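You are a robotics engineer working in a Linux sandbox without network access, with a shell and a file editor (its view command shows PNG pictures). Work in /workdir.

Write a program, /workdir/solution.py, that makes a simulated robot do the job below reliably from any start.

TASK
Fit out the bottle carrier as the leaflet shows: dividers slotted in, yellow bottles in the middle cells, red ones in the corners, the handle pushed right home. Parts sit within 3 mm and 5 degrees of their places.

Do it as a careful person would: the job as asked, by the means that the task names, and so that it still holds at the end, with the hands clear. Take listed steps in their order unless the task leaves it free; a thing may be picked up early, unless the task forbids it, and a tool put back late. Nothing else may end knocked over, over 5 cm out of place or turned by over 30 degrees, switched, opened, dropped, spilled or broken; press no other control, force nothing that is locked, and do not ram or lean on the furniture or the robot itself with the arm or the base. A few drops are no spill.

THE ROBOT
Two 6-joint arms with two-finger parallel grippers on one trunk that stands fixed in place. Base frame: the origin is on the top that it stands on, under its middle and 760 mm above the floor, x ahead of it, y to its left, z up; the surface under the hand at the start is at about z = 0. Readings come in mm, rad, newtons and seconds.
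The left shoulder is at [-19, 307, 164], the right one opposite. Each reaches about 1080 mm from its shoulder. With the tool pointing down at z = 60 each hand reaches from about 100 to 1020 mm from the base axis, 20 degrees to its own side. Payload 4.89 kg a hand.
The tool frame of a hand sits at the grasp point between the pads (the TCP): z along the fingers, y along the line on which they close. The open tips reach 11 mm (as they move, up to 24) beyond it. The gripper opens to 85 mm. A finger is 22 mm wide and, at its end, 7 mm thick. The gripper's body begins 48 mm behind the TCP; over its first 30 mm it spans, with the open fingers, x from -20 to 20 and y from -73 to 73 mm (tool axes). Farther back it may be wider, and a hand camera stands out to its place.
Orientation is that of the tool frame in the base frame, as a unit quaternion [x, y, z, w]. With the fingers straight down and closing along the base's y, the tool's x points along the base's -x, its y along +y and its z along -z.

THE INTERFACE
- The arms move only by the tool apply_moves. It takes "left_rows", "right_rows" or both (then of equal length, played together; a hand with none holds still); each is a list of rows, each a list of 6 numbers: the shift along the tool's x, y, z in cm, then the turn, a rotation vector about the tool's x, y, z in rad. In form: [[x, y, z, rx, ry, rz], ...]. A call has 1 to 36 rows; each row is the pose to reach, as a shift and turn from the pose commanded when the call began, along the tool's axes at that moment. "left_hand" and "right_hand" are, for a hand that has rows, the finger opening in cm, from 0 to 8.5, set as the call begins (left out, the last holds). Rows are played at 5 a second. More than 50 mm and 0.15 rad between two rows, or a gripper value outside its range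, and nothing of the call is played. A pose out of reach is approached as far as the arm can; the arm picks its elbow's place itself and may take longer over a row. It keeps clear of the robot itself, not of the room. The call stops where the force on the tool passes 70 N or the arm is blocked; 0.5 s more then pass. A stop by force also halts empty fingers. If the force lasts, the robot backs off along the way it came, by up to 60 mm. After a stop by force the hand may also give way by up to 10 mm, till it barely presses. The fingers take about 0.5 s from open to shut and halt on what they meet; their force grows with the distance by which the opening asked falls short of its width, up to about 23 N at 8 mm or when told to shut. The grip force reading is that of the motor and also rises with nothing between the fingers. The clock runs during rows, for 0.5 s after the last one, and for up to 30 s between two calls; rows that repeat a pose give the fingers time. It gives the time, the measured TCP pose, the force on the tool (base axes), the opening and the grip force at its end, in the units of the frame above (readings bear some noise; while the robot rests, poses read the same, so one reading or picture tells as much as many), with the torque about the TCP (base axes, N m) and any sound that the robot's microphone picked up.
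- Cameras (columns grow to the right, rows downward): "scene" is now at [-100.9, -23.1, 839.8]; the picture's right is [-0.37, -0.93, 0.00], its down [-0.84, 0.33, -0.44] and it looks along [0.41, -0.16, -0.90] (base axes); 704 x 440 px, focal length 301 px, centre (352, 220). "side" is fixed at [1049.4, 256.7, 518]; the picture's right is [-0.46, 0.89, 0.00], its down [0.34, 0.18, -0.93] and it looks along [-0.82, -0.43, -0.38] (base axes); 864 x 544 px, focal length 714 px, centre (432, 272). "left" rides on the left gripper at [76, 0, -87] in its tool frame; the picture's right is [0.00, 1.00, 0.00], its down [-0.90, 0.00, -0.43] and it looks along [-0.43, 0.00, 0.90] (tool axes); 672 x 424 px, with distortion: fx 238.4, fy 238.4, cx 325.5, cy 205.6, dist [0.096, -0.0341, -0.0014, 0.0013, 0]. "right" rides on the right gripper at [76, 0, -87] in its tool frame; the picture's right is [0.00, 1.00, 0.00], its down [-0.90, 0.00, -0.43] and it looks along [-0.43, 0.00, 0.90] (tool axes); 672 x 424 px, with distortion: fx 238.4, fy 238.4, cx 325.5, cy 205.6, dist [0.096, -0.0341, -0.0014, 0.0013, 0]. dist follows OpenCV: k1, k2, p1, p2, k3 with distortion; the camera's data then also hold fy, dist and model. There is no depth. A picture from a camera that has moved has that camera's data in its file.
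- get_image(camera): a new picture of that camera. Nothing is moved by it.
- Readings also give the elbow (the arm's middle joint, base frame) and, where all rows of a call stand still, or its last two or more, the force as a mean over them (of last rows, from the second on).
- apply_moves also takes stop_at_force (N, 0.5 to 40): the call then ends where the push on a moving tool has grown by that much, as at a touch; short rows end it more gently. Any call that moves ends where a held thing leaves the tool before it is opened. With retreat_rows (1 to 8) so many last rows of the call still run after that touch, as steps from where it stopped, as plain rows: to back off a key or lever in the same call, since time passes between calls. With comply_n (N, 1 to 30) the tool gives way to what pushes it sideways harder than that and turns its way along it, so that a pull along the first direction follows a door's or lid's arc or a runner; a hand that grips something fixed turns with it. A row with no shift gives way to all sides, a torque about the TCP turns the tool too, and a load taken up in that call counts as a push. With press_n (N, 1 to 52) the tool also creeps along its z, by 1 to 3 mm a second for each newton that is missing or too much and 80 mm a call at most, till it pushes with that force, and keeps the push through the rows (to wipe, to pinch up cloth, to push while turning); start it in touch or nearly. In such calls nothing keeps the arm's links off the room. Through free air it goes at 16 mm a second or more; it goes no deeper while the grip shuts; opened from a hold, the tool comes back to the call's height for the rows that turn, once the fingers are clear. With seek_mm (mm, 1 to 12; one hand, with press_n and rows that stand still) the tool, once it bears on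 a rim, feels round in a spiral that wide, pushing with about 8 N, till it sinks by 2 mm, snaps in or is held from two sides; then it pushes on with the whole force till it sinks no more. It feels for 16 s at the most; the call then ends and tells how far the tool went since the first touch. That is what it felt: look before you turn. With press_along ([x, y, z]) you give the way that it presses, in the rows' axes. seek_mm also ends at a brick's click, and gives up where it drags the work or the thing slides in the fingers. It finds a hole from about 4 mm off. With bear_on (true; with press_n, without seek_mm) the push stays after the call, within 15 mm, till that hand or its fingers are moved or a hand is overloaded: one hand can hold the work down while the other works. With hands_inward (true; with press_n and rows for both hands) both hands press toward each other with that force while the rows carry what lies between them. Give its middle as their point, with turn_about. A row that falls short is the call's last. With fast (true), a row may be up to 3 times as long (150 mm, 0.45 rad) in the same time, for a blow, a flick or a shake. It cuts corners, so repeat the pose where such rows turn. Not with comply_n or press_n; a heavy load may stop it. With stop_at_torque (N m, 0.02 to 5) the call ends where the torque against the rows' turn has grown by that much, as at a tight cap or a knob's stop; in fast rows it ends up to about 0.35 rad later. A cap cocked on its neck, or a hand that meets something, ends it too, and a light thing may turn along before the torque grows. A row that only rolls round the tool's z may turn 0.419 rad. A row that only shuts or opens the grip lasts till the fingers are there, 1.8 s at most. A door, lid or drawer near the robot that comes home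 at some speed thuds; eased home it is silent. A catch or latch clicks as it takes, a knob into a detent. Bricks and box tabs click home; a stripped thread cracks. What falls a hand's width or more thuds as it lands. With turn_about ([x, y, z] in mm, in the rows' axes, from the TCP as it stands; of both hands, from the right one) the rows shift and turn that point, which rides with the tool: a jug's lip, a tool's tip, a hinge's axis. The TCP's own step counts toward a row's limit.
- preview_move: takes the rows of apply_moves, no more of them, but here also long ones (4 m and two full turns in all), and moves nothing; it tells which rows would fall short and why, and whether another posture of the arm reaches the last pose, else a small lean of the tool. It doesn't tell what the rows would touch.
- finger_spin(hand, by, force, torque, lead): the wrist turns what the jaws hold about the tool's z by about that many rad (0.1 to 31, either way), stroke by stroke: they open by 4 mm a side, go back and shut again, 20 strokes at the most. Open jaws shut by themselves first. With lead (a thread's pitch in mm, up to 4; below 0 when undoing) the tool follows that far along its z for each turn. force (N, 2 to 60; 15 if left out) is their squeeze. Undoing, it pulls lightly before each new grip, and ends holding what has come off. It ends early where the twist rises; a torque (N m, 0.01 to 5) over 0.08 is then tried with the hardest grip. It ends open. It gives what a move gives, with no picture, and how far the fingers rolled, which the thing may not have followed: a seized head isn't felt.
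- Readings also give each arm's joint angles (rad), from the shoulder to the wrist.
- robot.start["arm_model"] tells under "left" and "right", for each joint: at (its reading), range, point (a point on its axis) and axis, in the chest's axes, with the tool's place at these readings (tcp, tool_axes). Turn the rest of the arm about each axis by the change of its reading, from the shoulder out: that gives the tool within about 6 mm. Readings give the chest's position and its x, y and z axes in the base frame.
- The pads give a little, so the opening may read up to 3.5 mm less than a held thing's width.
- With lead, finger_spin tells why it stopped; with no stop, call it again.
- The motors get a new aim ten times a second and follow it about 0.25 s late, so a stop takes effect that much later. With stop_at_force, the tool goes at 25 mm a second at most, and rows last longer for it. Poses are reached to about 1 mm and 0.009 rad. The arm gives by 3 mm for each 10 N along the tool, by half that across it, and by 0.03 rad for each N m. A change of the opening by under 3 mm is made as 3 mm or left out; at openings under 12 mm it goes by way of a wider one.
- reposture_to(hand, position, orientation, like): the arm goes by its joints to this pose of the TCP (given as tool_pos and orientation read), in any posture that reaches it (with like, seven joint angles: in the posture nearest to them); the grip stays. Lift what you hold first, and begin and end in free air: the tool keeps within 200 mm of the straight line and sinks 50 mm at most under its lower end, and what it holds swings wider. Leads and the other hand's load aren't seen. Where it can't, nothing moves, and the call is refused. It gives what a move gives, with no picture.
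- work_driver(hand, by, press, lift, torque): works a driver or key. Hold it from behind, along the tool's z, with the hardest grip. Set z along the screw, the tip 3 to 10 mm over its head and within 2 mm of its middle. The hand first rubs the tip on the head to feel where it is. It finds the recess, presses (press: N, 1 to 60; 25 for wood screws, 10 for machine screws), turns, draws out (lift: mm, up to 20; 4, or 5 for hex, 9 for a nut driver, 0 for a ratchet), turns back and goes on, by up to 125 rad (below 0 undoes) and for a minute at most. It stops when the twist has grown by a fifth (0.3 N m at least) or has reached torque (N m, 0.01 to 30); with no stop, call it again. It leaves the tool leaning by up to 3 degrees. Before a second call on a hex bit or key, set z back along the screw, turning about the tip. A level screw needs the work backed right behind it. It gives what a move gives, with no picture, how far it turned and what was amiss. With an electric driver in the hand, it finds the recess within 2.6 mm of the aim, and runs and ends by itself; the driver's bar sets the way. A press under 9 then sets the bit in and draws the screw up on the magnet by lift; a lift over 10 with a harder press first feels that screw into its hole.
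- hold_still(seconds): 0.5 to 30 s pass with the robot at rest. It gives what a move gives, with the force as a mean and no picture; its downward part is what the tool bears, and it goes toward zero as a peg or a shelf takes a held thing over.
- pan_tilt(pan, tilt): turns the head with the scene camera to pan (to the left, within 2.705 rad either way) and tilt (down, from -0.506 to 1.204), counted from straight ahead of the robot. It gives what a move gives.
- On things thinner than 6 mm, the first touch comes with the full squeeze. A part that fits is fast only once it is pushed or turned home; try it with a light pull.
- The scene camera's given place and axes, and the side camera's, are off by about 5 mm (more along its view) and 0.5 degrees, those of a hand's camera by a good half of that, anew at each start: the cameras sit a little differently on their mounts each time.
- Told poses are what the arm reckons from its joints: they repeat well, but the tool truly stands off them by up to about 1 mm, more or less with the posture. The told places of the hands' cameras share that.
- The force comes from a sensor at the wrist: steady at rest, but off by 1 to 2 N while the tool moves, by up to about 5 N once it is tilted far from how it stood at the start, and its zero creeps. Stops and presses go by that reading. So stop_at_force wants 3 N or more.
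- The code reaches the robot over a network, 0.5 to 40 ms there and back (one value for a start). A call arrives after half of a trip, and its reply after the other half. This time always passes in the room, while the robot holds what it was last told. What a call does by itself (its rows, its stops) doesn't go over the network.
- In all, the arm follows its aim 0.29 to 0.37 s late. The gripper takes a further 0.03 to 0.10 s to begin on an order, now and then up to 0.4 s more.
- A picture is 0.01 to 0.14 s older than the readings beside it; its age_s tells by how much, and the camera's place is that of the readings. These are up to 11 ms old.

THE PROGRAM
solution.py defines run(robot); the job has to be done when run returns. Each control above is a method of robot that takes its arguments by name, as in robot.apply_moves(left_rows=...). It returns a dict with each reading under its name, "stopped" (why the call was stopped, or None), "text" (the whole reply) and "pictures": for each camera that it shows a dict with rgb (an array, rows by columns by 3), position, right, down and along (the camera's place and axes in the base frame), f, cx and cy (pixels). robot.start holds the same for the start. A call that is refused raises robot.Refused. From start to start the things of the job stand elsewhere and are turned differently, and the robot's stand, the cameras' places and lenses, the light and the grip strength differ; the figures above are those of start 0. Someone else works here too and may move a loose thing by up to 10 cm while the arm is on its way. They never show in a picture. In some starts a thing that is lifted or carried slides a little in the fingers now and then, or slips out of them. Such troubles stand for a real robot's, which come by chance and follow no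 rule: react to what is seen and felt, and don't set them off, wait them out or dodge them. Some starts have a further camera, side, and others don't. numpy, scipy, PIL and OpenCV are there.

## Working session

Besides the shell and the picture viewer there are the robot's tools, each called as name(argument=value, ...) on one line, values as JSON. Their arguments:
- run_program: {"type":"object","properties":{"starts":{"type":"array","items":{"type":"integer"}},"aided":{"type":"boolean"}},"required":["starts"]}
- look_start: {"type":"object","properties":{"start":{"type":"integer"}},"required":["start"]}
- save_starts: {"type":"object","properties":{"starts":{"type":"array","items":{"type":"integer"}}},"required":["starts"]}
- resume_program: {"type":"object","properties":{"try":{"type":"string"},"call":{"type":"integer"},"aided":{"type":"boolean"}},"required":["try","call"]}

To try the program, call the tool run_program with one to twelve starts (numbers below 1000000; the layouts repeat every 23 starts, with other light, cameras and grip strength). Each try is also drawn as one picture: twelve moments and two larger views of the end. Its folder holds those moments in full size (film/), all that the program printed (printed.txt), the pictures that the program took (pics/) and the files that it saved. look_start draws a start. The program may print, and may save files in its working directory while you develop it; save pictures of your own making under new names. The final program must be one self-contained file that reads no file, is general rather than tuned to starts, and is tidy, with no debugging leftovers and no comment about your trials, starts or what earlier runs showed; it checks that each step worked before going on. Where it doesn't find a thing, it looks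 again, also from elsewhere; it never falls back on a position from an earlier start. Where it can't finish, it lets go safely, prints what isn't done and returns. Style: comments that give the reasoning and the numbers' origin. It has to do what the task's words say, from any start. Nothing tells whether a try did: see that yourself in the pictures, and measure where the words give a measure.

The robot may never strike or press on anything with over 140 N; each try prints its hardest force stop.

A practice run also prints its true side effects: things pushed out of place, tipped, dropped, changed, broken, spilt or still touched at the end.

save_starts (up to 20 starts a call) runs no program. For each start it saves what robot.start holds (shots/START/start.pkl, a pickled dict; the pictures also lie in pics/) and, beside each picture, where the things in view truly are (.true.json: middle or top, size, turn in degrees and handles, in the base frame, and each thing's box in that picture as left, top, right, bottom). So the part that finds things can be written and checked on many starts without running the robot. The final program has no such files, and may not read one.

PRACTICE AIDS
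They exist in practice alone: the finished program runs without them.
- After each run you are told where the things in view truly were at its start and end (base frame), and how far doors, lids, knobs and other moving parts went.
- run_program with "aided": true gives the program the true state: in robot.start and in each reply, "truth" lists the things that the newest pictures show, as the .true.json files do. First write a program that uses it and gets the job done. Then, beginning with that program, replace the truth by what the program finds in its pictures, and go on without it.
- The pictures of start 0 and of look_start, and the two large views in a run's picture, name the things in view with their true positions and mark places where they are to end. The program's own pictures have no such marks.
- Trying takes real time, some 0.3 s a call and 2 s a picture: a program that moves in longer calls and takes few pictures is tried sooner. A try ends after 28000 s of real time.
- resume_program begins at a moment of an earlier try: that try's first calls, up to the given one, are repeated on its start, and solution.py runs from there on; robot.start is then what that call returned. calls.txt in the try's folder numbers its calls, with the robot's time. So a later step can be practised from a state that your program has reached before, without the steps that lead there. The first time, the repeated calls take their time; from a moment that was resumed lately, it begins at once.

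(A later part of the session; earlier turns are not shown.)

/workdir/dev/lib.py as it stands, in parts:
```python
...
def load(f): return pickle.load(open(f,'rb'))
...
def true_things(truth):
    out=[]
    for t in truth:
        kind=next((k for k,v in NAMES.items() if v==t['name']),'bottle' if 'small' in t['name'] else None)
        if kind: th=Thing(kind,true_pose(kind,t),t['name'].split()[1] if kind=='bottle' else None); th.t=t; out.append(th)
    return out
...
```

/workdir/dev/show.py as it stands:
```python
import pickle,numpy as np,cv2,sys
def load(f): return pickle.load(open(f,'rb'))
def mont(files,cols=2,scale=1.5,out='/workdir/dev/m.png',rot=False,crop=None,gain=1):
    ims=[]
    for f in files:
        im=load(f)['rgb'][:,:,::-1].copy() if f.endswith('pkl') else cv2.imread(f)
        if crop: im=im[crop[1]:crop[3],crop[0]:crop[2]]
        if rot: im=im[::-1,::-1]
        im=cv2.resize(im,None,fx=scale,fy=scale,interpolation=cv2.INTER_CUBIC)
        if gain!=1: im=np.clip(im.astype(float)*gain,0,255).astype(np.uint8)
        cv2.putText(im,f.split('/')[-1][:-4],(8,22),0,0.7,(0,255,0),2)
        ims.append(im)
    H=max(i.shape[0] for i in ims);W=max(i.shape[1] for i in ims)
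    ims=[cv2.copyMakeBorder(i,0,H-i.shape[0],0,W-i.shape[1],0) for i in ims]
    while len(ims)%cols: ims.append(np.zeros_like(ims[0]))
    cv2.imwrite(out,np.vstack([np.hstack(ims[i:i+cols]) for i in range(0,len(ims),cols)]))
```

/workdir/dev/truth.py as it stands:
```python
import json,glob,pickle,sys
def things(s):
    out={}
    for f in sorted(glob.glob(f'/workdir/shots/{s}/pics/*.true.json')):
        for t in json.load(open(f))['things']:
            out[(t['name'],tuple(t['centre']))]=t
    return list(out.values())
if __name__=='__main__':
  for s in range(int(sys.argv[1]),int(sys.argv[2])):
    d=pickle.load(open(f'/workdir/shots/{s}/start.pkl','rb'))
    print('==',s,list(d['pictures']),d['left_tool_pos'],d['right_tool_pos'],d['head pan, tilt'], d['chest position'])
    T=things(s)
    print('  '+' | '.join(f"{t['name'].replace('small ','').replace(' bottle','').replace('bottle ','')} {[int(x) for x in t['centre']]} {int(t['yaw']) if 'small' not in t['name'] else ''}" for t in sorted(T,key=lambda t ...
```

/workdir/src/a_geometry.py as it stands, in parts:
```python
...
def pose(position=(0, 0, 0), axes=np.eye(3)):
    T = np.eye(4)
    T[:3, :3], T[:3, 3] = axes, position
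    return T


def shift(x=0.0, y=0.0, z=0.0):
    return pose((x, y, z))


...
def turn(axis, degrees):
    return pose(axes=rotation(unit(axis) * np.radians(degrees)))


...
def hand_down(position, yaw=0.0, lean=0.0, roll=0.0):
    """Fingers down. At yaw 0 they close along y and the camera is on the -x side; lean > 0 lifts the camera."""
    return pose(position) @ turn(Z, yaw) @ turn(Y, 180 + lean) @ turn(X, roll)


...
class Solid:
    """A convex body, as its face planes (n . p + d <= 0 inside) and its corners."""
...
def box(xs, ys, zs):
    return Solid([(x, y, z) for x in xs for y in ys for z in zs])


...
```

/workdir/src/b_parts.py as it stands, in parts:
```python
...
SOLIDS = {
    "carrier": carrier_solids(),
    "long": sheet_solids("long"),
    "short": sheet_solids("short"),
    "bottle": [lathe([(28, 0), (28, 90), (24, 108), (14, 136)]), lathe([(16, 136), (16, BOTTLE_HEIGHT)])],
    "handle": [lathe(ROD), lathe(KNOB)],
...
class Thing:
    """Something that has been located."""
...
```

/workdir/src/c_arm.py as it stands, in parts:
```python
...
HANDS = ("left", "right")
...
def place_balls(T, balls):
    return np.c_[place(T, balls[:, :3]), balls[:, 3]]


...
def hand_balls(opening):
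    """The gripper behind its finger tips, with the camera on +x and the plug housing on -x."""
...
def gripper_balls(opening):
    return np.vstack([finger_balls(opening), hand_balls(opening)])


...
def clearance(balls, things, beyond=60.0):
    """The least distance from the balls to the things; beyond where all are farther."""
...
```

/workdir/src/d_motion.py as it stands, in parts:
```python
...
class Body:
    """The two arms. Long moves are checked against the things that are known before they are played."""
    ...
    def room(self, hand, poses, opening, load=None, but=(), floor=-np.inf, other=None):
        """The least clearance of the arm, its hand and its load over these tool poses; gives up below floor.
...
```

View /workdir/start0/pics/000_side.png

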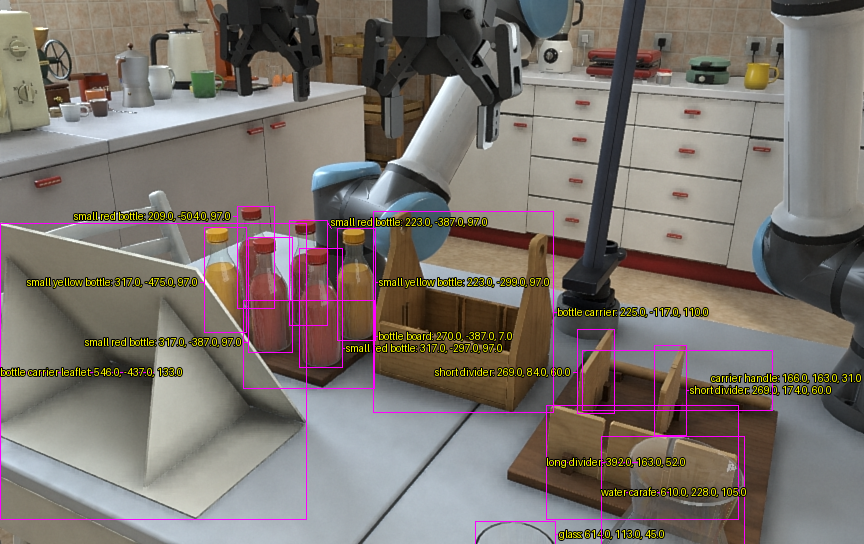

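```bash
cd /workdir && python dev/truth.py 0 23 | cut -c1-620; python -c "
import sys; sys.path.insert(0,'dev')
from show import *
mont(['shots/6/pics/000_scene.png','shots/6/pics/000_right.png','shots/15/pics/000_scene.png','shots/15/pics/000_right.png'],2,1.3)
import truth
for s in (6,15):
  for t in truth.things(s):
    if t['tilt']>5 or 'leaflet' in t['name'] or 'board' in t['name']: print(s,t)
"
```

```text
== 0 ['scene', 'right', 'left', 'side'] [473.2, -35.1, 393.5] [299.3, -368.7, 386.3] [-0.374, 1.119] [-0.2, -0.1, 163.9]
  board [270, -387, 7] -90 | carrier [225, -117, 110] -90 | carrier leaflet [546, -437, 133] -89 | carrier handle [166, 163, 31] 180 | glass [614, 113, 45] -180 | long divider [392, 163, 52] -90 | short divider [269, 174, 60] 0 | short divider [269, 84, 60] 0 | red [317, -387, 97]  | red [317, -297, 97]  | red [209, -504, 97]  | red [223, -387, 97]  | yellow [317, -475, 97]  | yellow [223, -299, 97]  | water carafe [610, 228, 105] -180
== 1 ['scene', 'right', 'left', 'side'] [556.4, 72.1, 307.3] [547.2, -397.0, 295.1] [-0.119, 1.126] [-0.1, -0.0, 163.8]
  board [264, -346, 7] -87 | carrier [225, -67, 110] -90 | carrier leaflet [549, -395, 133] -91 | carrier handle [149, 212, 31] -177 | divider board [271, 219, 19] -87 | glass [591, 160, 45] 171 | long divider [376, 225, 52] -87 | short divider [252, 228, 60] 3 | short divider [257, 138, 60] 3 | red [310, -344, 97]  | red [306, -256, 97]  | red [221, -437, 97]  | red [217, -349, 97]  | yellow [315, -431, 97]  | yellow [212, -261, 97]  | water carafe [610, 278, 105] 180
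== 2 ['scene', 'right', 'left', 'side'] [384.7, -54.0, 295.8] [299.9, -368.4, 311.7] [-0.393, 1.084] [-0.1, -0.2, 164.0]
  board [270, -387, 7] -90 | carrier [225, -117, 110] -90 | carrier leaflet [550, -419, 133] -89 | carrier handle [159, 160, 31] -176 | divider board [280, 169, 19] -86 | glass [583, 106, 45] -173 | long divider [385, 176, 52] -86 | short divider [262, 178, 60] 4 | short divider [268, 88, 60] 4 | red [317, -387, 97]  | red [317, -300, 97]  | red [223, -475, 97]  | red [223, -387, 97]  | yellow [341, -496, 97]  | yellow [223, -299, 97]  | water carafe [610, 228, 105] -180
== 3 ['scene', 'right', 'left', 'side'] [474.4, -16.5, 287.4] [382.8, -410.7, 394.1] [-0.342, 1.115] [0.0, -0.0, 164.1]
  board [270, -387, 7] -90 | carrier [225, -117, 110] -90 | carrier leaflet [541, -410, 133] -88 | carrier handle [154, 158, 31] -174 | divider board [275, 171, 19] -84 | glass [569, 97, 45] 169 | long divider [379, 182, 52] -84 | short divider [256, 179, 60] 6 | short divider [265, 90, 60] 6 | red [317, -387, 97]  | red [328, -287, 97]  | red [223, -475, 97]  | red [223, -387, 97]  | yellow [313, -498, 97]  | yellow [223, -299, 97]  | water carafe [610, 228, 105] 180
== 4 ['scene', 'right', 'left', 'side'] [560.4, -33.1, 328.2] [251.4, -295.5, 395.7] [-0.33, 1.045] [-0.1, -0.1, 164.1]
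  board [268, -400, 7] -92 | carrier [225, -117, 110] -90 | carrier handle [164, 148, 31] -180 | glass [580, 115, 45] 168 | long divider [390, 150, 52] -90 | short divider [267, 159, 60] 0 | short divider [268, 69, 60] 0 | red [315, -401, 97]  | red [304, -310, 97]  | red [218, -485, 97]  | red [221, -398, 97]  | yellow [311, -489, 97]  | yellow [195, -316, 97]  | water carafe [610, 228, 105] 180
== 5 ['scene', 'right', 'left', 'side'] [467.6, -82.6, 365.1] [264.3, -284.6, 293.5] [-0.253, 1.119] [-0.0, 0.1, 164.1]
  board [257, -399, 7] -94 | carrier [225, -117, 110] -90 | carrier leaflet [550, -452, 133] -90 | carrier handle [164, 165, 31] -179 | glass [607, 120, 45] 164 | long divider [390, 170, 52] -89 | short divider [267, 178, 60] 1 | short divider [269, 88, 60] 1 | red [304, -402, 97]  | red [238, -340, 97]  | red [203, -504, 97]  | red [210, -395, 97]  | yellow [283, -504, 97]  | yellow [198, -294, 97]  | water carafe [610, 228, 105] 180
== 6 ['scene', 'right', 'left', 'side'] [386.1, -42.6, 325.0] [220.8, -319.6, 351.1] [-0.22, 1.114] [0.1, -0.0, 163.9]
  board [270, -409, 7] -90 | carrier [225, -117, 110] -90 | carrier leaflet [561, -445, 133] -89 | carrier handle [149, 164, 31] 178 | divider board [271, 162, 19] -92 | glass [606, 121, 45] 166 | long divider [376, 159, 52] -92 | short divider [253, 173, 60] -2 | short divider [250, 83, 60] -2 | red [318, -409, 97]  | red [436, -365, 28]  | red [223, -498, 97]  | red [224, -409, 97]  | yellow [304, -496, 97]  | yellow [224, -321, 97]  | water carafe [610, 228, 105] 180
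== 7 ['scene', 'right', 'left', 'side'] [386.7, -39.8, 333.0] [238.3, -632.9, 485.7] [-0.337, 1.114] [-0.1, 0.0, 163.9]
  carrier [225, -117, 110] -90 | carrier handle [164, 151, 31] 180 | divider board [286, 152, 19] -90 | glass [600, 77, 45] 179 | long divider [391, 151, 52] -90 | short divider [268, 162, 60] 0 | short divider [267, 72, 60] 0 | red [319, -408, 97]  | red [309, -291, 97]  | red [225, -497, 97]  | red [225, -409, 97]  | yellow [319, -496, 97]  | yellow [224, -321, 97]  | water carafe [610, 228, 105] 180
== 8 ['scene', 'right', 'left', 'side'] [466.5, 87.3, 354.3] [556.6, -297.4, 302.4] [-0.232, 1.045] [-0.3, -0.2, 164.1]
  board [262, -305, 7] -89 | carrier [225, -17, 110] -90 | carrier leaflet [551, -375, 133] -92 | carrier handle [164, 270, 31] 179 | divider board [285, 269, 19] -91 | glass [557, 220, 45] 163 | long divider [390, 268, 52] -91 | short divider [268, 279, 60] -1 | short divider [266, 189, 60] -1 | red [309, -304, 97]  | red [286, -207, 97]  | red [197, -394, 97]  | red [215, -306, 97]  | yellow [311, -392, 97]  | yellow [213, -218, 97]  | water carafe [610, 328, 105] 180
== 9 ['scene', 'right', 'left', 'side'] [533.6, 172.8, 374.3] [542.1, -302.3, 319.6] [-0.051, 1.091] [0.0, 0.1, 164.0]
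  board [270, -287, 7] -90 | carrier leaflet [549, -383, 133] -91 | carrier handle [183, 252, 31] 180 | divider board [305, 253, 19] -90 | glass [558, 212, 45] 167 | long divider [410, 253, 52] -90 | short divider [287, 263, 60] 0 | short divider [287, 173, 60] 0 | red [317, -287, 97]  | red [317, -199, 97]  | red [223, -375, 97]  | red [223, -287, 97]  | yellow [317, -375, 97]  | yellow [223, -199, 97]  | water carafe [610, 328, 105] 180
== 10 ['scene', 'right', 'left', 'side'] [560.3, 17.3, 328.4] [421.6, -435.9, 326.8] [-0.3, 1.121] [0.1, 0.0, 163.9]
  board [270, -387, 7] -90 | carrier leaflet [556, -490, 133] -91 | carrier handle [148, 167, 31] -178 | glass [592, 77, 45] -169 | long divider [375, 175, 52] -88 | short divider [252, 181, 60] 2 | short divider [254, 91, 60] 2 | red [317, -387, 97]  | red [317, -300, 97]  | red [223, -475, 97]  | red [223, -387, 97]  | yellow [317, -475, 97]  | yellow [223, -299, 97]  | water carafe [610, 228, 105] 180
== 11 ['scene', 'right', 'left', 'side'] [544.8, 134.5, 324.7] [608.5, -398.7, 288.3] [-0.017, 1.121] [-0.1, -0.0, 164.0]
  carrier [225, -17, 110] -90 | carrier leaflet [545, -388, 133] -92 | carrier handle [160, 258, 31] -178 | divider board [282, 263, 19] -88 | glass [568, 191, 45] 155 | long divider [387, 267, 52] -88 | short divider [263, 273, 60] 2 | short divider [266, 183, 60] 2 | red [312, -304, 97]  | red [313, -218, 97]  | red [215, -392, 97]  | red [217, -304, 97]  | yellow [309, -394, 97]  | yellow [219, -216, 97]  | water carafe [610, 328, 105] 180
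== 12 ['scene', 'right', 'left', 'side'] [551.8, 99.3, 306.6] [546.7, -329.3, 311.5] [-0.122, 1.11] [0.0, 0.1, 164.0]
  board [270, -287, 7] -90 | carrier [225, -17, 110] -90 | carrier leaflet [546, -378, 133] -92 | carrier handle [163, 254, 31] 178 | divider board [285, 251, 19] -92 | glass [606, 222, 45] 173 | long divider [390, 248, 52] -92 | short divider [267, 262, 60] -2 | short divider [265, 172, 60] -2 | red [317, -287, 97]  | red [317, -199, 97]  | red [223, -375, 97]  | red [223, -287, 97]  | yellow [317, -375, 97]  | yellow [223, -199, 97]  | water carafe [610, 328, 105] 180
== 13 ['scene', 'right', 'left', 'side'] [474.7, 9.9, 385.2] [227.0, -314.5, 358.3] [-0.208, 1.105] [0.0, -0.1, 164.1]
  board [267, -404, 7] -87 | carrier [225, -117, 110] -90 | carrier leaflet [550, -411, 133] -89 | carrier handle [163, 160, 31] 179 | divider board [284, 159, 19] -91 | glass [599, 86, 45] 149 | long divider [389, 157, 52] -91 | short divider [267, 169, 60] -1 | short divider [265, 79, 60] -1 | red [314, -401, 97]  | red [326, -294, 97]  | red [225, -494, 97]  | red [220, -406, 97]  | yellow [344, -498, 97]  | yellow [215, -319, 97]  | water carafe [610, 228, 105] -180
== 14 ['scene', 'right', 'left', 'side'] [554.3, 84.7, 387.1] [481.7, -366.7, 321.0] [-0.035, 1.124] [0.1, 0.0, 163.9]
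  board [270, -287, 7] -90 | carrier leaflet [549, -364, 133] -92 | carrier handle [162, 247, 31] 178 | glass [558, 168, 45] 151 | long divider [388, 242, 52] -92 | short divider [266, 255, 60] -2 | short divider [263, 165, 60] -2 | red [317, -287, 97]  | red [317, -199, 97]  | red [216, -407, 97]  | red [223, -287, 97]  | yellow [290, -371, 97]  | yellow [223, -199, 97]  | water carafe [610, 328, 105] 180
== 15 ['scene', 'right', 'left', 'side'] [559.5, 43.1, 336.5] [371.4, -295.7, 265.9] [-0.262, 1.131] [0.0, 0.0, 163.8]
  board [270, -337, 7] -90 | carrier [224, -66, 110] -90 | carrier leaflet [548, -391, 133] -90 | carrier handle [166, 199, 31] -180 | glass [609, 157, 45] -172 | long divider [393, 201, 52] -90 | short divider [270, 211, 60] 0 | short divider [270, 121, 60] 0 | red [317, -337, 97]  | red [364, -137, 28]  | red [234, -454, 97]  | red [223, -337, 97]  | yellow [317, -424, 97]  | yellow [223, -249, 97]  | water carafe [610, 278, 105] 180
== 16 ['scene', 'right', 'left', 'side'] [468.4, 76.6, 391.7] [395.3, -398.0, 369.3] [-0.185, 1.138] [-0.1, -0.1, 163.9]
  board [270, -337, 7] -90 | carrier [225, -67, 110] -90 | carrier leaflet [548, -396, 133] -88 | carrier handle [157, 187, 31] -179 | divider board [279, 191, 19] -89 | glass [603, 142, 45] 171 | long divider [384, 194, 52] -89 | short divider [261, 201, 60] 1 | short divider [263, 111, 60] 1 | red [317, -337, 97]  | red [317, -249, 97]  | red [222, -425, 97]  | red [223, -337, 97]  | yellow [317, -425, 97]  | yellow [223, -249, 97]  | water carafe [610, 278, 105] 180
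== 17 ['scene', 'right', 'left', 'side'] [473.4, -32.5, 286.7] [219.9, -319.6, 395.3] [-0.188, 1.129] [-0.0, -0.1, 163.9]
  board [272, -404, 7] -87 | carrier [225, -117, 110] -90 | carrier leaflet [550, -422, 133] -91 | carrier handle [162, 170, 31] 177 | divider board [284, 166, 19] -93 | glass [572, 88, 45] -174 | long divider [388, 161, 52] -93 | short divider [266, 177, 60] -3 | short divider [262, 87, 60] -3 | red [319, -402, 97]  | red [302, -310, 97]  | red [229, -495, 97]  | red [225, -407, 97]  | yellow [323, -490, 97]  | yellow [221, -319, 97]  | water carafe [610, 228, 105] 180
== 18 ['scene', 'right', 'left', 'side'] [545.8, 128.6, 354.7] [605.2, -347.6, 378.0] [-0.19, 1.134] [0.0, 0.2, 164.2]
  carrier leaflet [555, -374, 133] -89 | carrier handle [171, 247, 31] 177 | divider board [293, 242, 19] -93 | glass [581, 210, 45] -178 | long divider [398, 238, 52] -93 | short divider [275, 253, 60] -3 | short divider [271, 163, 60] -3 | red [315, -292, 97]  | red [298, -198, 97]  | red [222, -381, 97]  | red [221, -293, 97]  | yellow [316, -380, 97]  | yellow [221, -205, 97]  | water carafe [610, 328, 105] 180
== 19 ['scene', 'right', 'left', 'side'] [546.3, 127.8, 332.6] [515.8, -326.3, 369.8] [-0.183, 1.126] [-0.0, -0.1, 164.1]
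  board [270, -287, 7] -90 | carrier [225, -17, 110] -90 | carrier leaflet [551, -388, 133] -87 | carrier handle [168, 249, 31] 178 | divider board [289, 245, 19] -92 | glass [581, 209, 45] 161 | long divider [394, 241, 52] -92 | short divider [272, 256, 60] -2 | short divider [268, 166, 60] -2 | red [317, -287, 97]  | red [317, -199, 97]  | red [215, -400, 97]  | red [223, -287, 97]  | yellow [317, -375, 97]  | yellow [223, -199, 97]  | water carafe [610, 328, 105] 180
== 20 ['scene', 'right', 'left', 'side'] [467.6, -81.5, 375.8] [268.4, -280.6, 306.0] [-0.379, 1.134] [0.0, 0.0, 164.1]
  board [264, -400, 7] -87 | carrier [225, -117, 110] -90 | carrier leaflet [546, -434, 133] -88 | carrier handle [159, 154, 31] 178 | glass [574, 112, 45] -171 | long divider [385, 146, 52] -92 | short divider [263, 161, 60] -2 | short divider [259, 71, 60] -2 | red [311, -397, 97]  | red [307, -309, 97]  | red [222, -490, 97]  | red [217, -402, 97]  | yellow [316, -485, 97]  | yellow [213, -314, 97] 
== 21 ['scene', 'right', 'left', 'side'] [385.1, -48.3, 321.5] [320.7, -349.9, 354.5] [-0.3, 1.124] [0.1, 0.0, 164.0]
  board [260, -401, 7] -93 | carrier [225, -117, 110] -90 | carrier leaflet [547, -463, 133] -88 | carrier handle [149, 138, 31] -170 | divider board [268, 160, 19] -80 | glass [585, 80, 45] 159 | long divider [372, 178, 52] -80 | short divider [249, 167, 60] 10 | short divider [264, 78, 60] 10 | red [306, -403, 97]  | red [328, -295, 97]  | red [208, -487, 97]  | red [213, -399, 97]  | yellow [320, -496, 97]  | yellow [217, -311, 97]  | water carafe [610, 228, 105] 180
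== 22 ['scene', 'right', 'left', 'side'] [385.3, -46.5, 346.3] [375.7, -415.8, 367.0] [-0.398, 1.141] [0.1, -0.0, 164.2]
  board [270, -387, 7] -90 | carrier [225, -117, 110] -90 | carrier leaflet [539, -435, 133] -90 | carrier handle [150, 134, 31] -176 | divider board [271, 144, 19] -86 | glass [606, 101, 45] 167 | long divider [376, 151, 52] -86 | short divider [253, 152, 60] 4 | short divider [259, 63, 60] 4 | red [317, -387, 97]  | red [317, -300, 97]  | red [223, -475, 97]  | red [223, -387, 97]  | yellow [317, -475, 97]  | yellow [223, -299, 97]  | water carafe [610, 228, 105] -180
6 {'name': 'carrier handle', 'centre': [149.0, 164.0, 31.0], 'size': [26.0, 26.0, 242.0], 'yaw': 178.0, 'tilt': 90, 'foot_top_z': [16.0, 46.0], 'box': [613, 347, 778, 408]}
6 {'name': 'small red bottle', 'centre': [436.0, -365.0, 28.0], 'size': [56.0, 56.0, 165.0], 'yaw': -162.0, 'tilt': 90, 'foot_top_z': [-11.0, 67.0], 'box': [226, 333, 295, 383]}
6 {'name': 'bottle board', 'centre': [270.0, -409.0, 7.0], 'size': [250.0, 190.0, 14.0], 'yaw': -90.0, 'tilt': 0, 'foot_top_z': [0.0, 14.0], 'box': [202, 273, 376, 365]}
6 {'name': 'divider board', 'centre': [271.0, 162.0, 19.0], 'size': [260.0, 280.0, 38.0], 'yaw': -92.0, 'tilt': 0, 'foot_top_z': [0.0, 38.0], 'box': [493, 358, 785, 544]}
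6 {'name': 'bottle carrier leaflet', 'centre': [561.0, -445.0, 133.0], 'size': [420.0, 193.0, 265.0], 'yaw': -89.0, 'tilt': 0, 'foot_top_z': [0.0, 265.0], 'box': [0, 208, 290, 500]}
15 {'name': 'carrier handle', 'centre': [166.0, 199.0, 31.0], 'size': [26.0, 26.0, 242.0], 'yaw': -180.0, 'tilt': 90, 'foot_top_z': [16.0, 46.0], 'box': [568, 375, 751, 451]}
15 {'name': 'small red bottle', 'centre': [364.0, -137.0, 28.0], 'size': [56.0, 56.0, 165.0], 'yaw': 139.0, 'tilt': 90, 'foot_top_z': [-7.0, 63.0], 'box': [302, 340, 348, 423]}
15 {'name': 'bottle carrier leaflet', 'centre': [548.0, -391.0, 133.0], 'size': [420.0, 193.0, 265.0], 'yaw': -90.0, 'tilt': 0, 'foot_top_z': [0.0, 265.0], 'box': [0, 190, 246, 475]}
15 {'name': 'bottle board', 'centre': [270.0, -337.0, 7.0], 'size': [250.0, 190.0, 14.0], 'yaw': -90.0, 'tilt': 0, 'foot_top_z': [0.0, 14.0], 'box': [193, 306, 348, 386]}
```

View /workdir/dev/m.png

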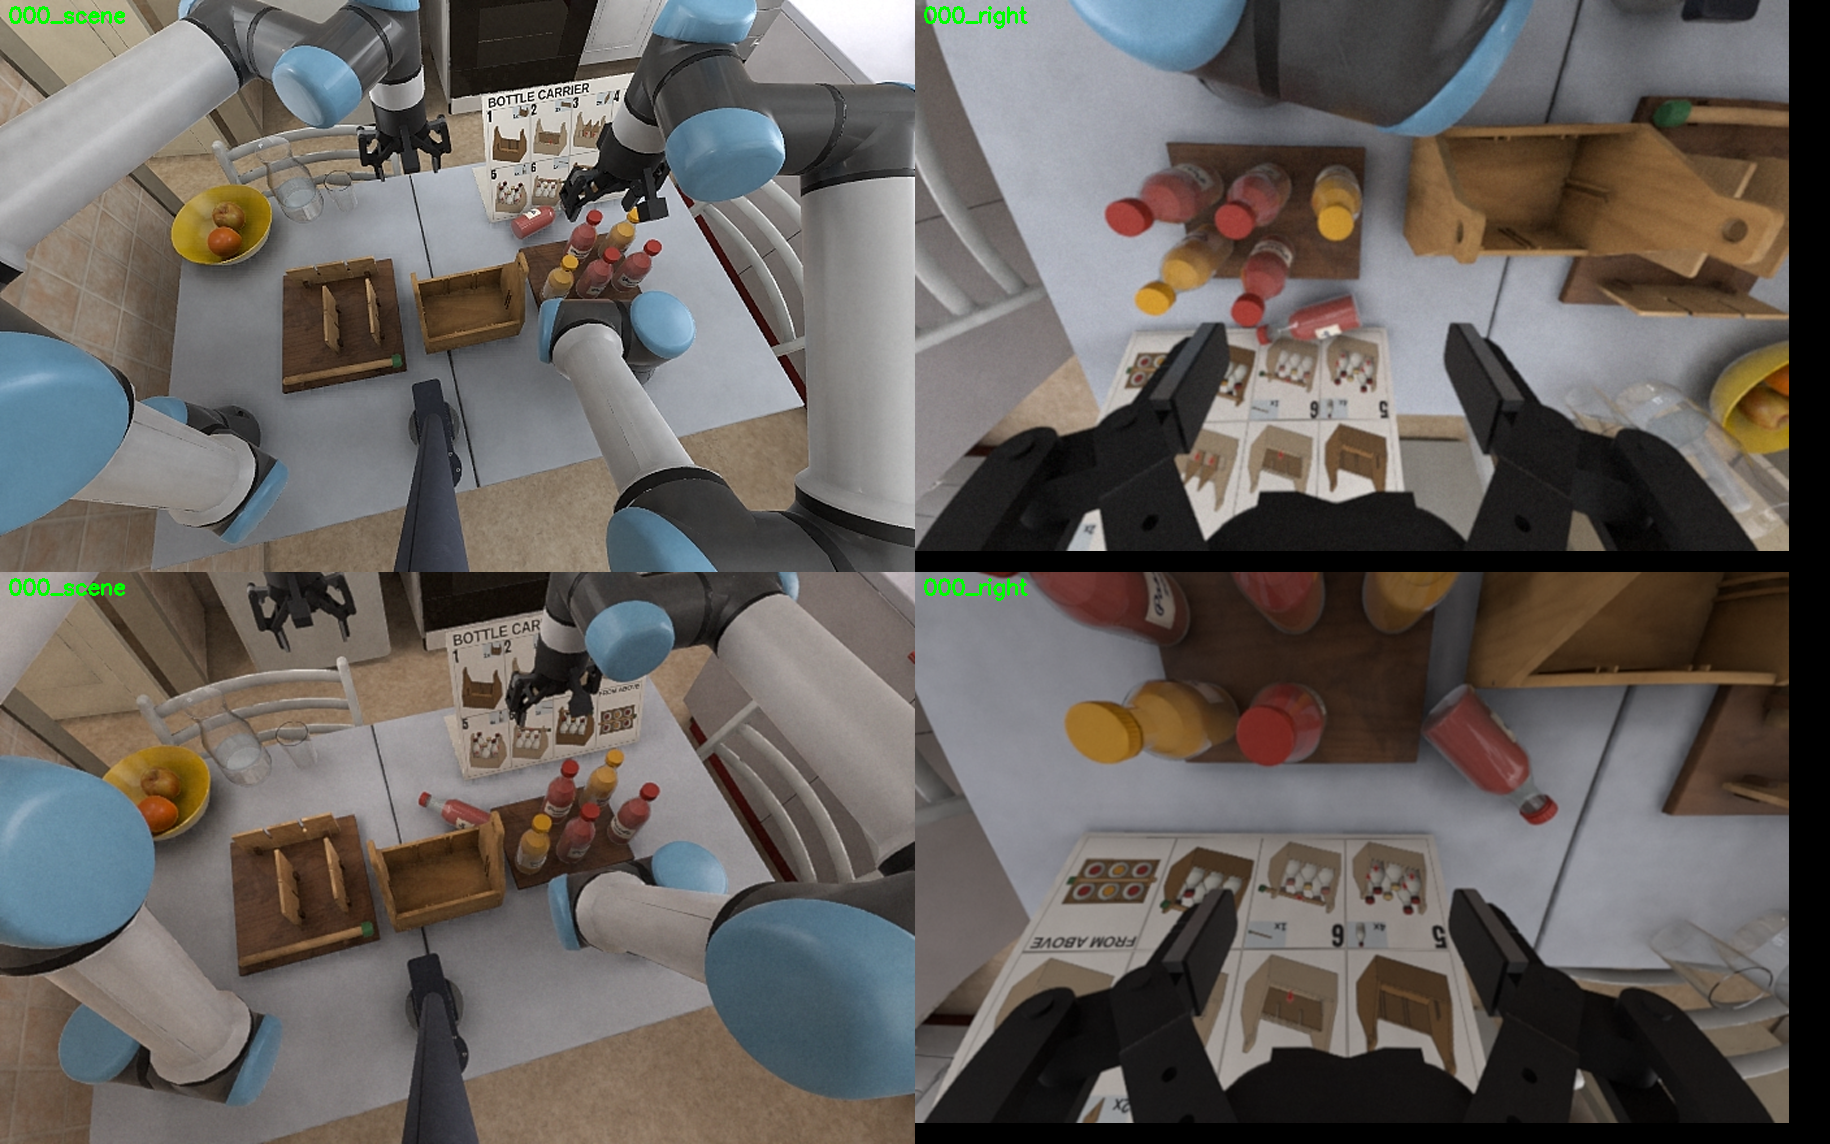

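```bash
cd /workdir && cat > dev/t_lie.py <<'EOF'
from lib import *
import truth
class R: pass
SOLIDS['leaflet']=[Solid([(x,y,z) for x in(-210,210) for y,z in((-96,0),(96,265),(96,0))])]
SOLIDS['board']=[box((-125,125),(-95,95),(0,14))]
LEVEL=turn(Y,-90)
for s in (6,15):
    r=R(); r.start=load(f'/workdir/shots/{s}/start.pkl'); b=Body(r); T=truth.things(s)
    th=true_things(T); lying=[t for t in th if t.kind=='bottle' and t.t['tilt']>45][0]
    lying.pose=pose(lying.t['centre'])@turn(Z,{6:-72,15:49}[s])@shift(-82.5)@ON_SIDE
    L=[t for t in T if 'leaflet' in t['name']][0]; leaf=Thing('leaflet',pose((*L['centre'][:2],0))@turn(Z,L['yaw']))
    B=[t for t in T if 'bottle board' in t['name']][0]; board=Thing('board',pose((*B['centre'][:2],0))@turn(Z,B['yaw']))
    b.things+=[t for t in th if t.kind=='carrier']+[Thing('mast',np.eye(4))]
    print('layout',s)
    for zg in (45,60):
      for lean in (20,30,40):
        for flip in (0,180):
          for roll in (0,15,-15):
            G=turn(Z,roll)@LEVEL@hand_down((zg,0,0),flip,lean if flip==0 else -lean)@shift(0,0,-4)
            P=[shift(0,0,z)@lying.pose@G for z in (0,20,50,100,200)]
            gb=gripper_balls(74)
            print(zg,lean,flip,roll,'room',[round(b.room(h,P,74),1) for h in HANDS],'leaflet',round(clearance(place_balls(P[0],gb),[leaf]),1),'board',round(clearance(place_balls(P[0],gb),[board]),1),'self',round(clearance(place_balls(P[0],hand_balls(74)),[lying]),1))
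EOF
cd dev && python t_lie.py
```

```text
layout 6
45 20 0 0 room [-inf, np.float64(16.6)] leaflet 5.9 board 15.5 self 17.5
45 20 0 15 room [-inf, np.float64(6.5)] leaflet 11.4 board 10.9 self 18.0
45 20 0 -15 room [-inf, np.float64(6.5)] leaflet -8.6 board 22.1 self 18.0
45 20 180 0 room [-inf, np.float64(16.6)] leaflet 5.9 board 15.5 self 17.5
45 20 180 15 room [-inf, np.float64(6.5)] leaflet 11.4 board 10.9 self 18.0
45 20 180 -15 room [-inf, np.float64(6.5)] leaflet -8.6 board 22.1 self 18.0
45 30 0 0 room [-inf, np.float64(16.0)] leaflet 3.4 board 15.5 self 13.2
45 30 0 15 room [-inf, np.float64(5.9)] leaflet 11.3 board 11.0 self 13.9
45 30 0 -15 room [-inf, np.float64(5.9)] leaflet -11.6 board 21.2 self 13.9
45 30 180 0 room [-inf, np.float64(16.0)] leaflet 3.4 board 15.5 self 13.2
45 30 180 15 room [-inf, np.float64(5.9)] leaflet 11.3 board 11.0 self 13.9
45 30 180 -15 room [-inf, np.float64(5.9)] leaflet -11.6 board 21.2 self 13.9
45 40 0 0 room [-inf, np.float64(15.7)] leaflet -0.8 board 15.5 self 6.2
45 40 0 15 room [-inf, np.float64(5.6)] leaflet 11.5 board 11.1 self 6.7
45 40 0 -15 room [-inf, np.float64(5.6)] leaflet -14.7 board 20.5 self 6.7
45 40 180 0 room [-inf, np.float64(15.7)] leaflet -0.8 board 15.5 self -3.9
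45 40 180 15 room [-inf, np.float64(5.6)] leaflet 11.5 board 11.1 self -4.2
45 40 180 -15 room [-inf, np.float64(5.6)] leaflet -14.7 board 20.5 self -4.2
60 20 0 0 room [-inf, np.float64(16.6)] leaflet 2.4 board 18.9 self 17.5
60 20 0 15 room [-inf, np.float64(6.5)] leaflet 7.8 board 15.6 self 18.0
60 20 0 -15 room [-inf, np.float64(6.5)] leaflet -12.2 board 25.9 self 18.0
60 20 180 0 room [-inf, np.float64(16.6)] leaflet 2.4 board 18.9 self 17.5
60 20 180 15 room [-inf, np.float64(6.5)] leaflet 7.8 board 15.6 self 18.0
60 20 180 -15 room [-inf, np.float64(6.5)] leaflet -12.2 board 25.9 self 18.0
60 30 0 0 room [-inf, np.float64(16.0)] leaflet -0.1 board 18.9 self 14.9
60 30 0 15 room [-inf, np.float64(5.9)] leaflet 7.8 board 15.6 self 15.3
60 30 0 -15 room [-inf, np.float64(5.9)] leaflet -15.1 board 25.3 self 15.3
60 30 180 0 room [-inf, np.float64(16.0)] leaflet -0.1 board 18.9 self 14.9
60 30 180 15 room [-inf, np.float64(5.9)] leaflet 7.8 board 15.6 self 15.3
60 30 180 -15 room [-inf, np.float64(5.9)] leaflet -15.1 board 25.3 self 15.3
60 40 0 0 room [-inf, np.float64(15.7)] leaflet -4.4 board 18.9 self 9.5
60 40 0 15 room [-inf, np.float64(5.6)] leaflet 8.0 board 15.7 self 9.9
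60 40 0 -15 room [-inf, np.float64(5.6)] leaflet -18.2 board 24.6 self 9.9
60 40 180 0 room [-inf, np.float64(15.7)] leaflet -4.4 board 18.9 self 3.1
60 40 180 15 room [-inf, np.float64(5.6)] leaflet 8.0 board 15.7 self 3.1
60 40 180 -15 room [-inf, np.float64(5.6)] leaflet -18.2 board 24.6 self 3.1
layout 15
45 20 0 0 room [np.float64(-6.2), np.float64(-6.2)] leaflet 60.0 board 12.1 self 17.5
45 20 0 15 room [np.float64(3.4), np.float64(3.4)] leaflet 56.7 board 11.0 self 18.0
45 20 0 -15 room [np.float64(-13.0), np.float64(-11.6)] leaflet 60.0 board 20.0 self 18.0
45 20 180 0 room [np.float64(-6.2), np.float64(-6.2)] leaflet 60.0 board 12.1 self 17.5
45 20 180 15 room [np.float64(3.4), np.float64(3.4)] leaflet 56.7 board 11.0 self 18.0
45 20 180 -15 room [np.float64(-13.0), -inf] leaflet 60.0 board 20.0 self 18.0
45 30 0 0 room [np.float64(-1.6), np.float64(-1.6)] leaflet 60.0 board 13.0 self 13.2
45 30 0 15 room [np.float64(4.0), np.float64(4.0)] leaflet 51.8 board 10.2 self 13.9
45 30 0 -15 room [np.float64(-7.6), np.float64(-7.6)] leaflet 60.0 board 21.2 self 13.9
45 30 180 0 room [np.float64(-1.6), np.float64(-1.6)] leaflet 60.0 board 13.0 self 13.2
45 30 180 15 room [np.float64(4.0), np.float64(4.0)] leaflet 51.8 board 10.2 self 13.9
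45 30 180 -15 room [np.float64(-7.6), -inf] leaflet 60.0 board 21.2 self 13.9
45 40 0 0 room [np.float64(2.7), np.float64(2.7)] leaflet 60.0 board 14.1 self 6.2
45 40 0 15 room [np.float64(4.1), np.float64(4.1)] leaflet 44.0 board 9.6 self 6.7
45 40 0 -15 room [np.float64(-2.7), np.float64(-2.7)] leaflet 60.0 board 20.4 self 6.7
45 40 180 0 room [np.float64(2.7), np.float64(2.7)] leaflet 60.0 board 14.1 self -3.9
45 40 180 15 room [np.float64(4.1), np.float64(4.1)] leaflet 44.0 board 9.6 self -4.2
45 40 180 -15 room [np.float64(-2.7), -inf] leaflet 60.0 board 20.4 self -4.2
60 20 0 0 room [np.float64(3.6), np.float64(3.6)] leaflet 60.0 board 22.2 self 17.5
60 20 0 15 room [np.float64(6.5), np.float64(6.5)] leaflet 48.7 board 22.5 self 18.0
60 20 0 -15 room [np.float64(-8.8), np.float64(-2.8)] leaflet 60.0 board 27.7 self 18.0
60 20 180 0 room [np.float64(3.6), np.float64(3.6)] leaflet 60.0 board 22.2 self 17.5
60 20 180 15 room [np.float64(6.5), np.float64(6.5)] leaflet 48.7 board 22.5 self 18.0
60 20 180 -15 room [np.float64(-8.8), -inf] leaflet 60.0 board 27.7 self 18.0
60 30 0 0 room [np.float64(8.2), np.float64(8.2)] leaflet 57.9 board 22.5 self 14.9
60 30 0 15 room [np.float64(5.9), np.float64(5.9)] leaflet 43.9 board 21.7 self 15.3
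60 30 0 -15 room [np.float64(2.2), np.float64(2.2)] leaflet 60.0 board 28.7 self 15.3
60 30 180 0 room [np.float64(8.2), np.float64(8.2)] leaflet 57.9 board 22.5 self 14.9
60 30 180 15 room [np.float64(5.9), np.float64(5.9)] leaflet 43.9 board 21.7 self 15.3
60 30 180 -15 room [np.float64(2.2), -inf] leaflet 60.0 board 28.7 self 15.3
60 40 0 0 room [np.float64(12.5), np.float64(12.5)] leaflet 52.1 board 23.1 self 9.5
60 40 0 15 room [np.float64(5.6), np.float64(5.6)] leaflet 38.4 board 21.2 self 9.9
60 40 0 -15 room [np.float64(5.6), np.float64(5.6)] leaflet 60.0 board 29.9 self 9.9
60 40 180 0 room [np.float64(12.5), np.float64(12.5)] leaflet 52.1 board 23.1 self 3.1
60 40 180 15 room [np.float64(5.6), np.float64(5.6)] leaflet 38.4 board 21.2 self 3.1
60 40 180 -15 room [np.float64(5.6), -inf] leaflet 60.0 board 29.9 self 3.1
```

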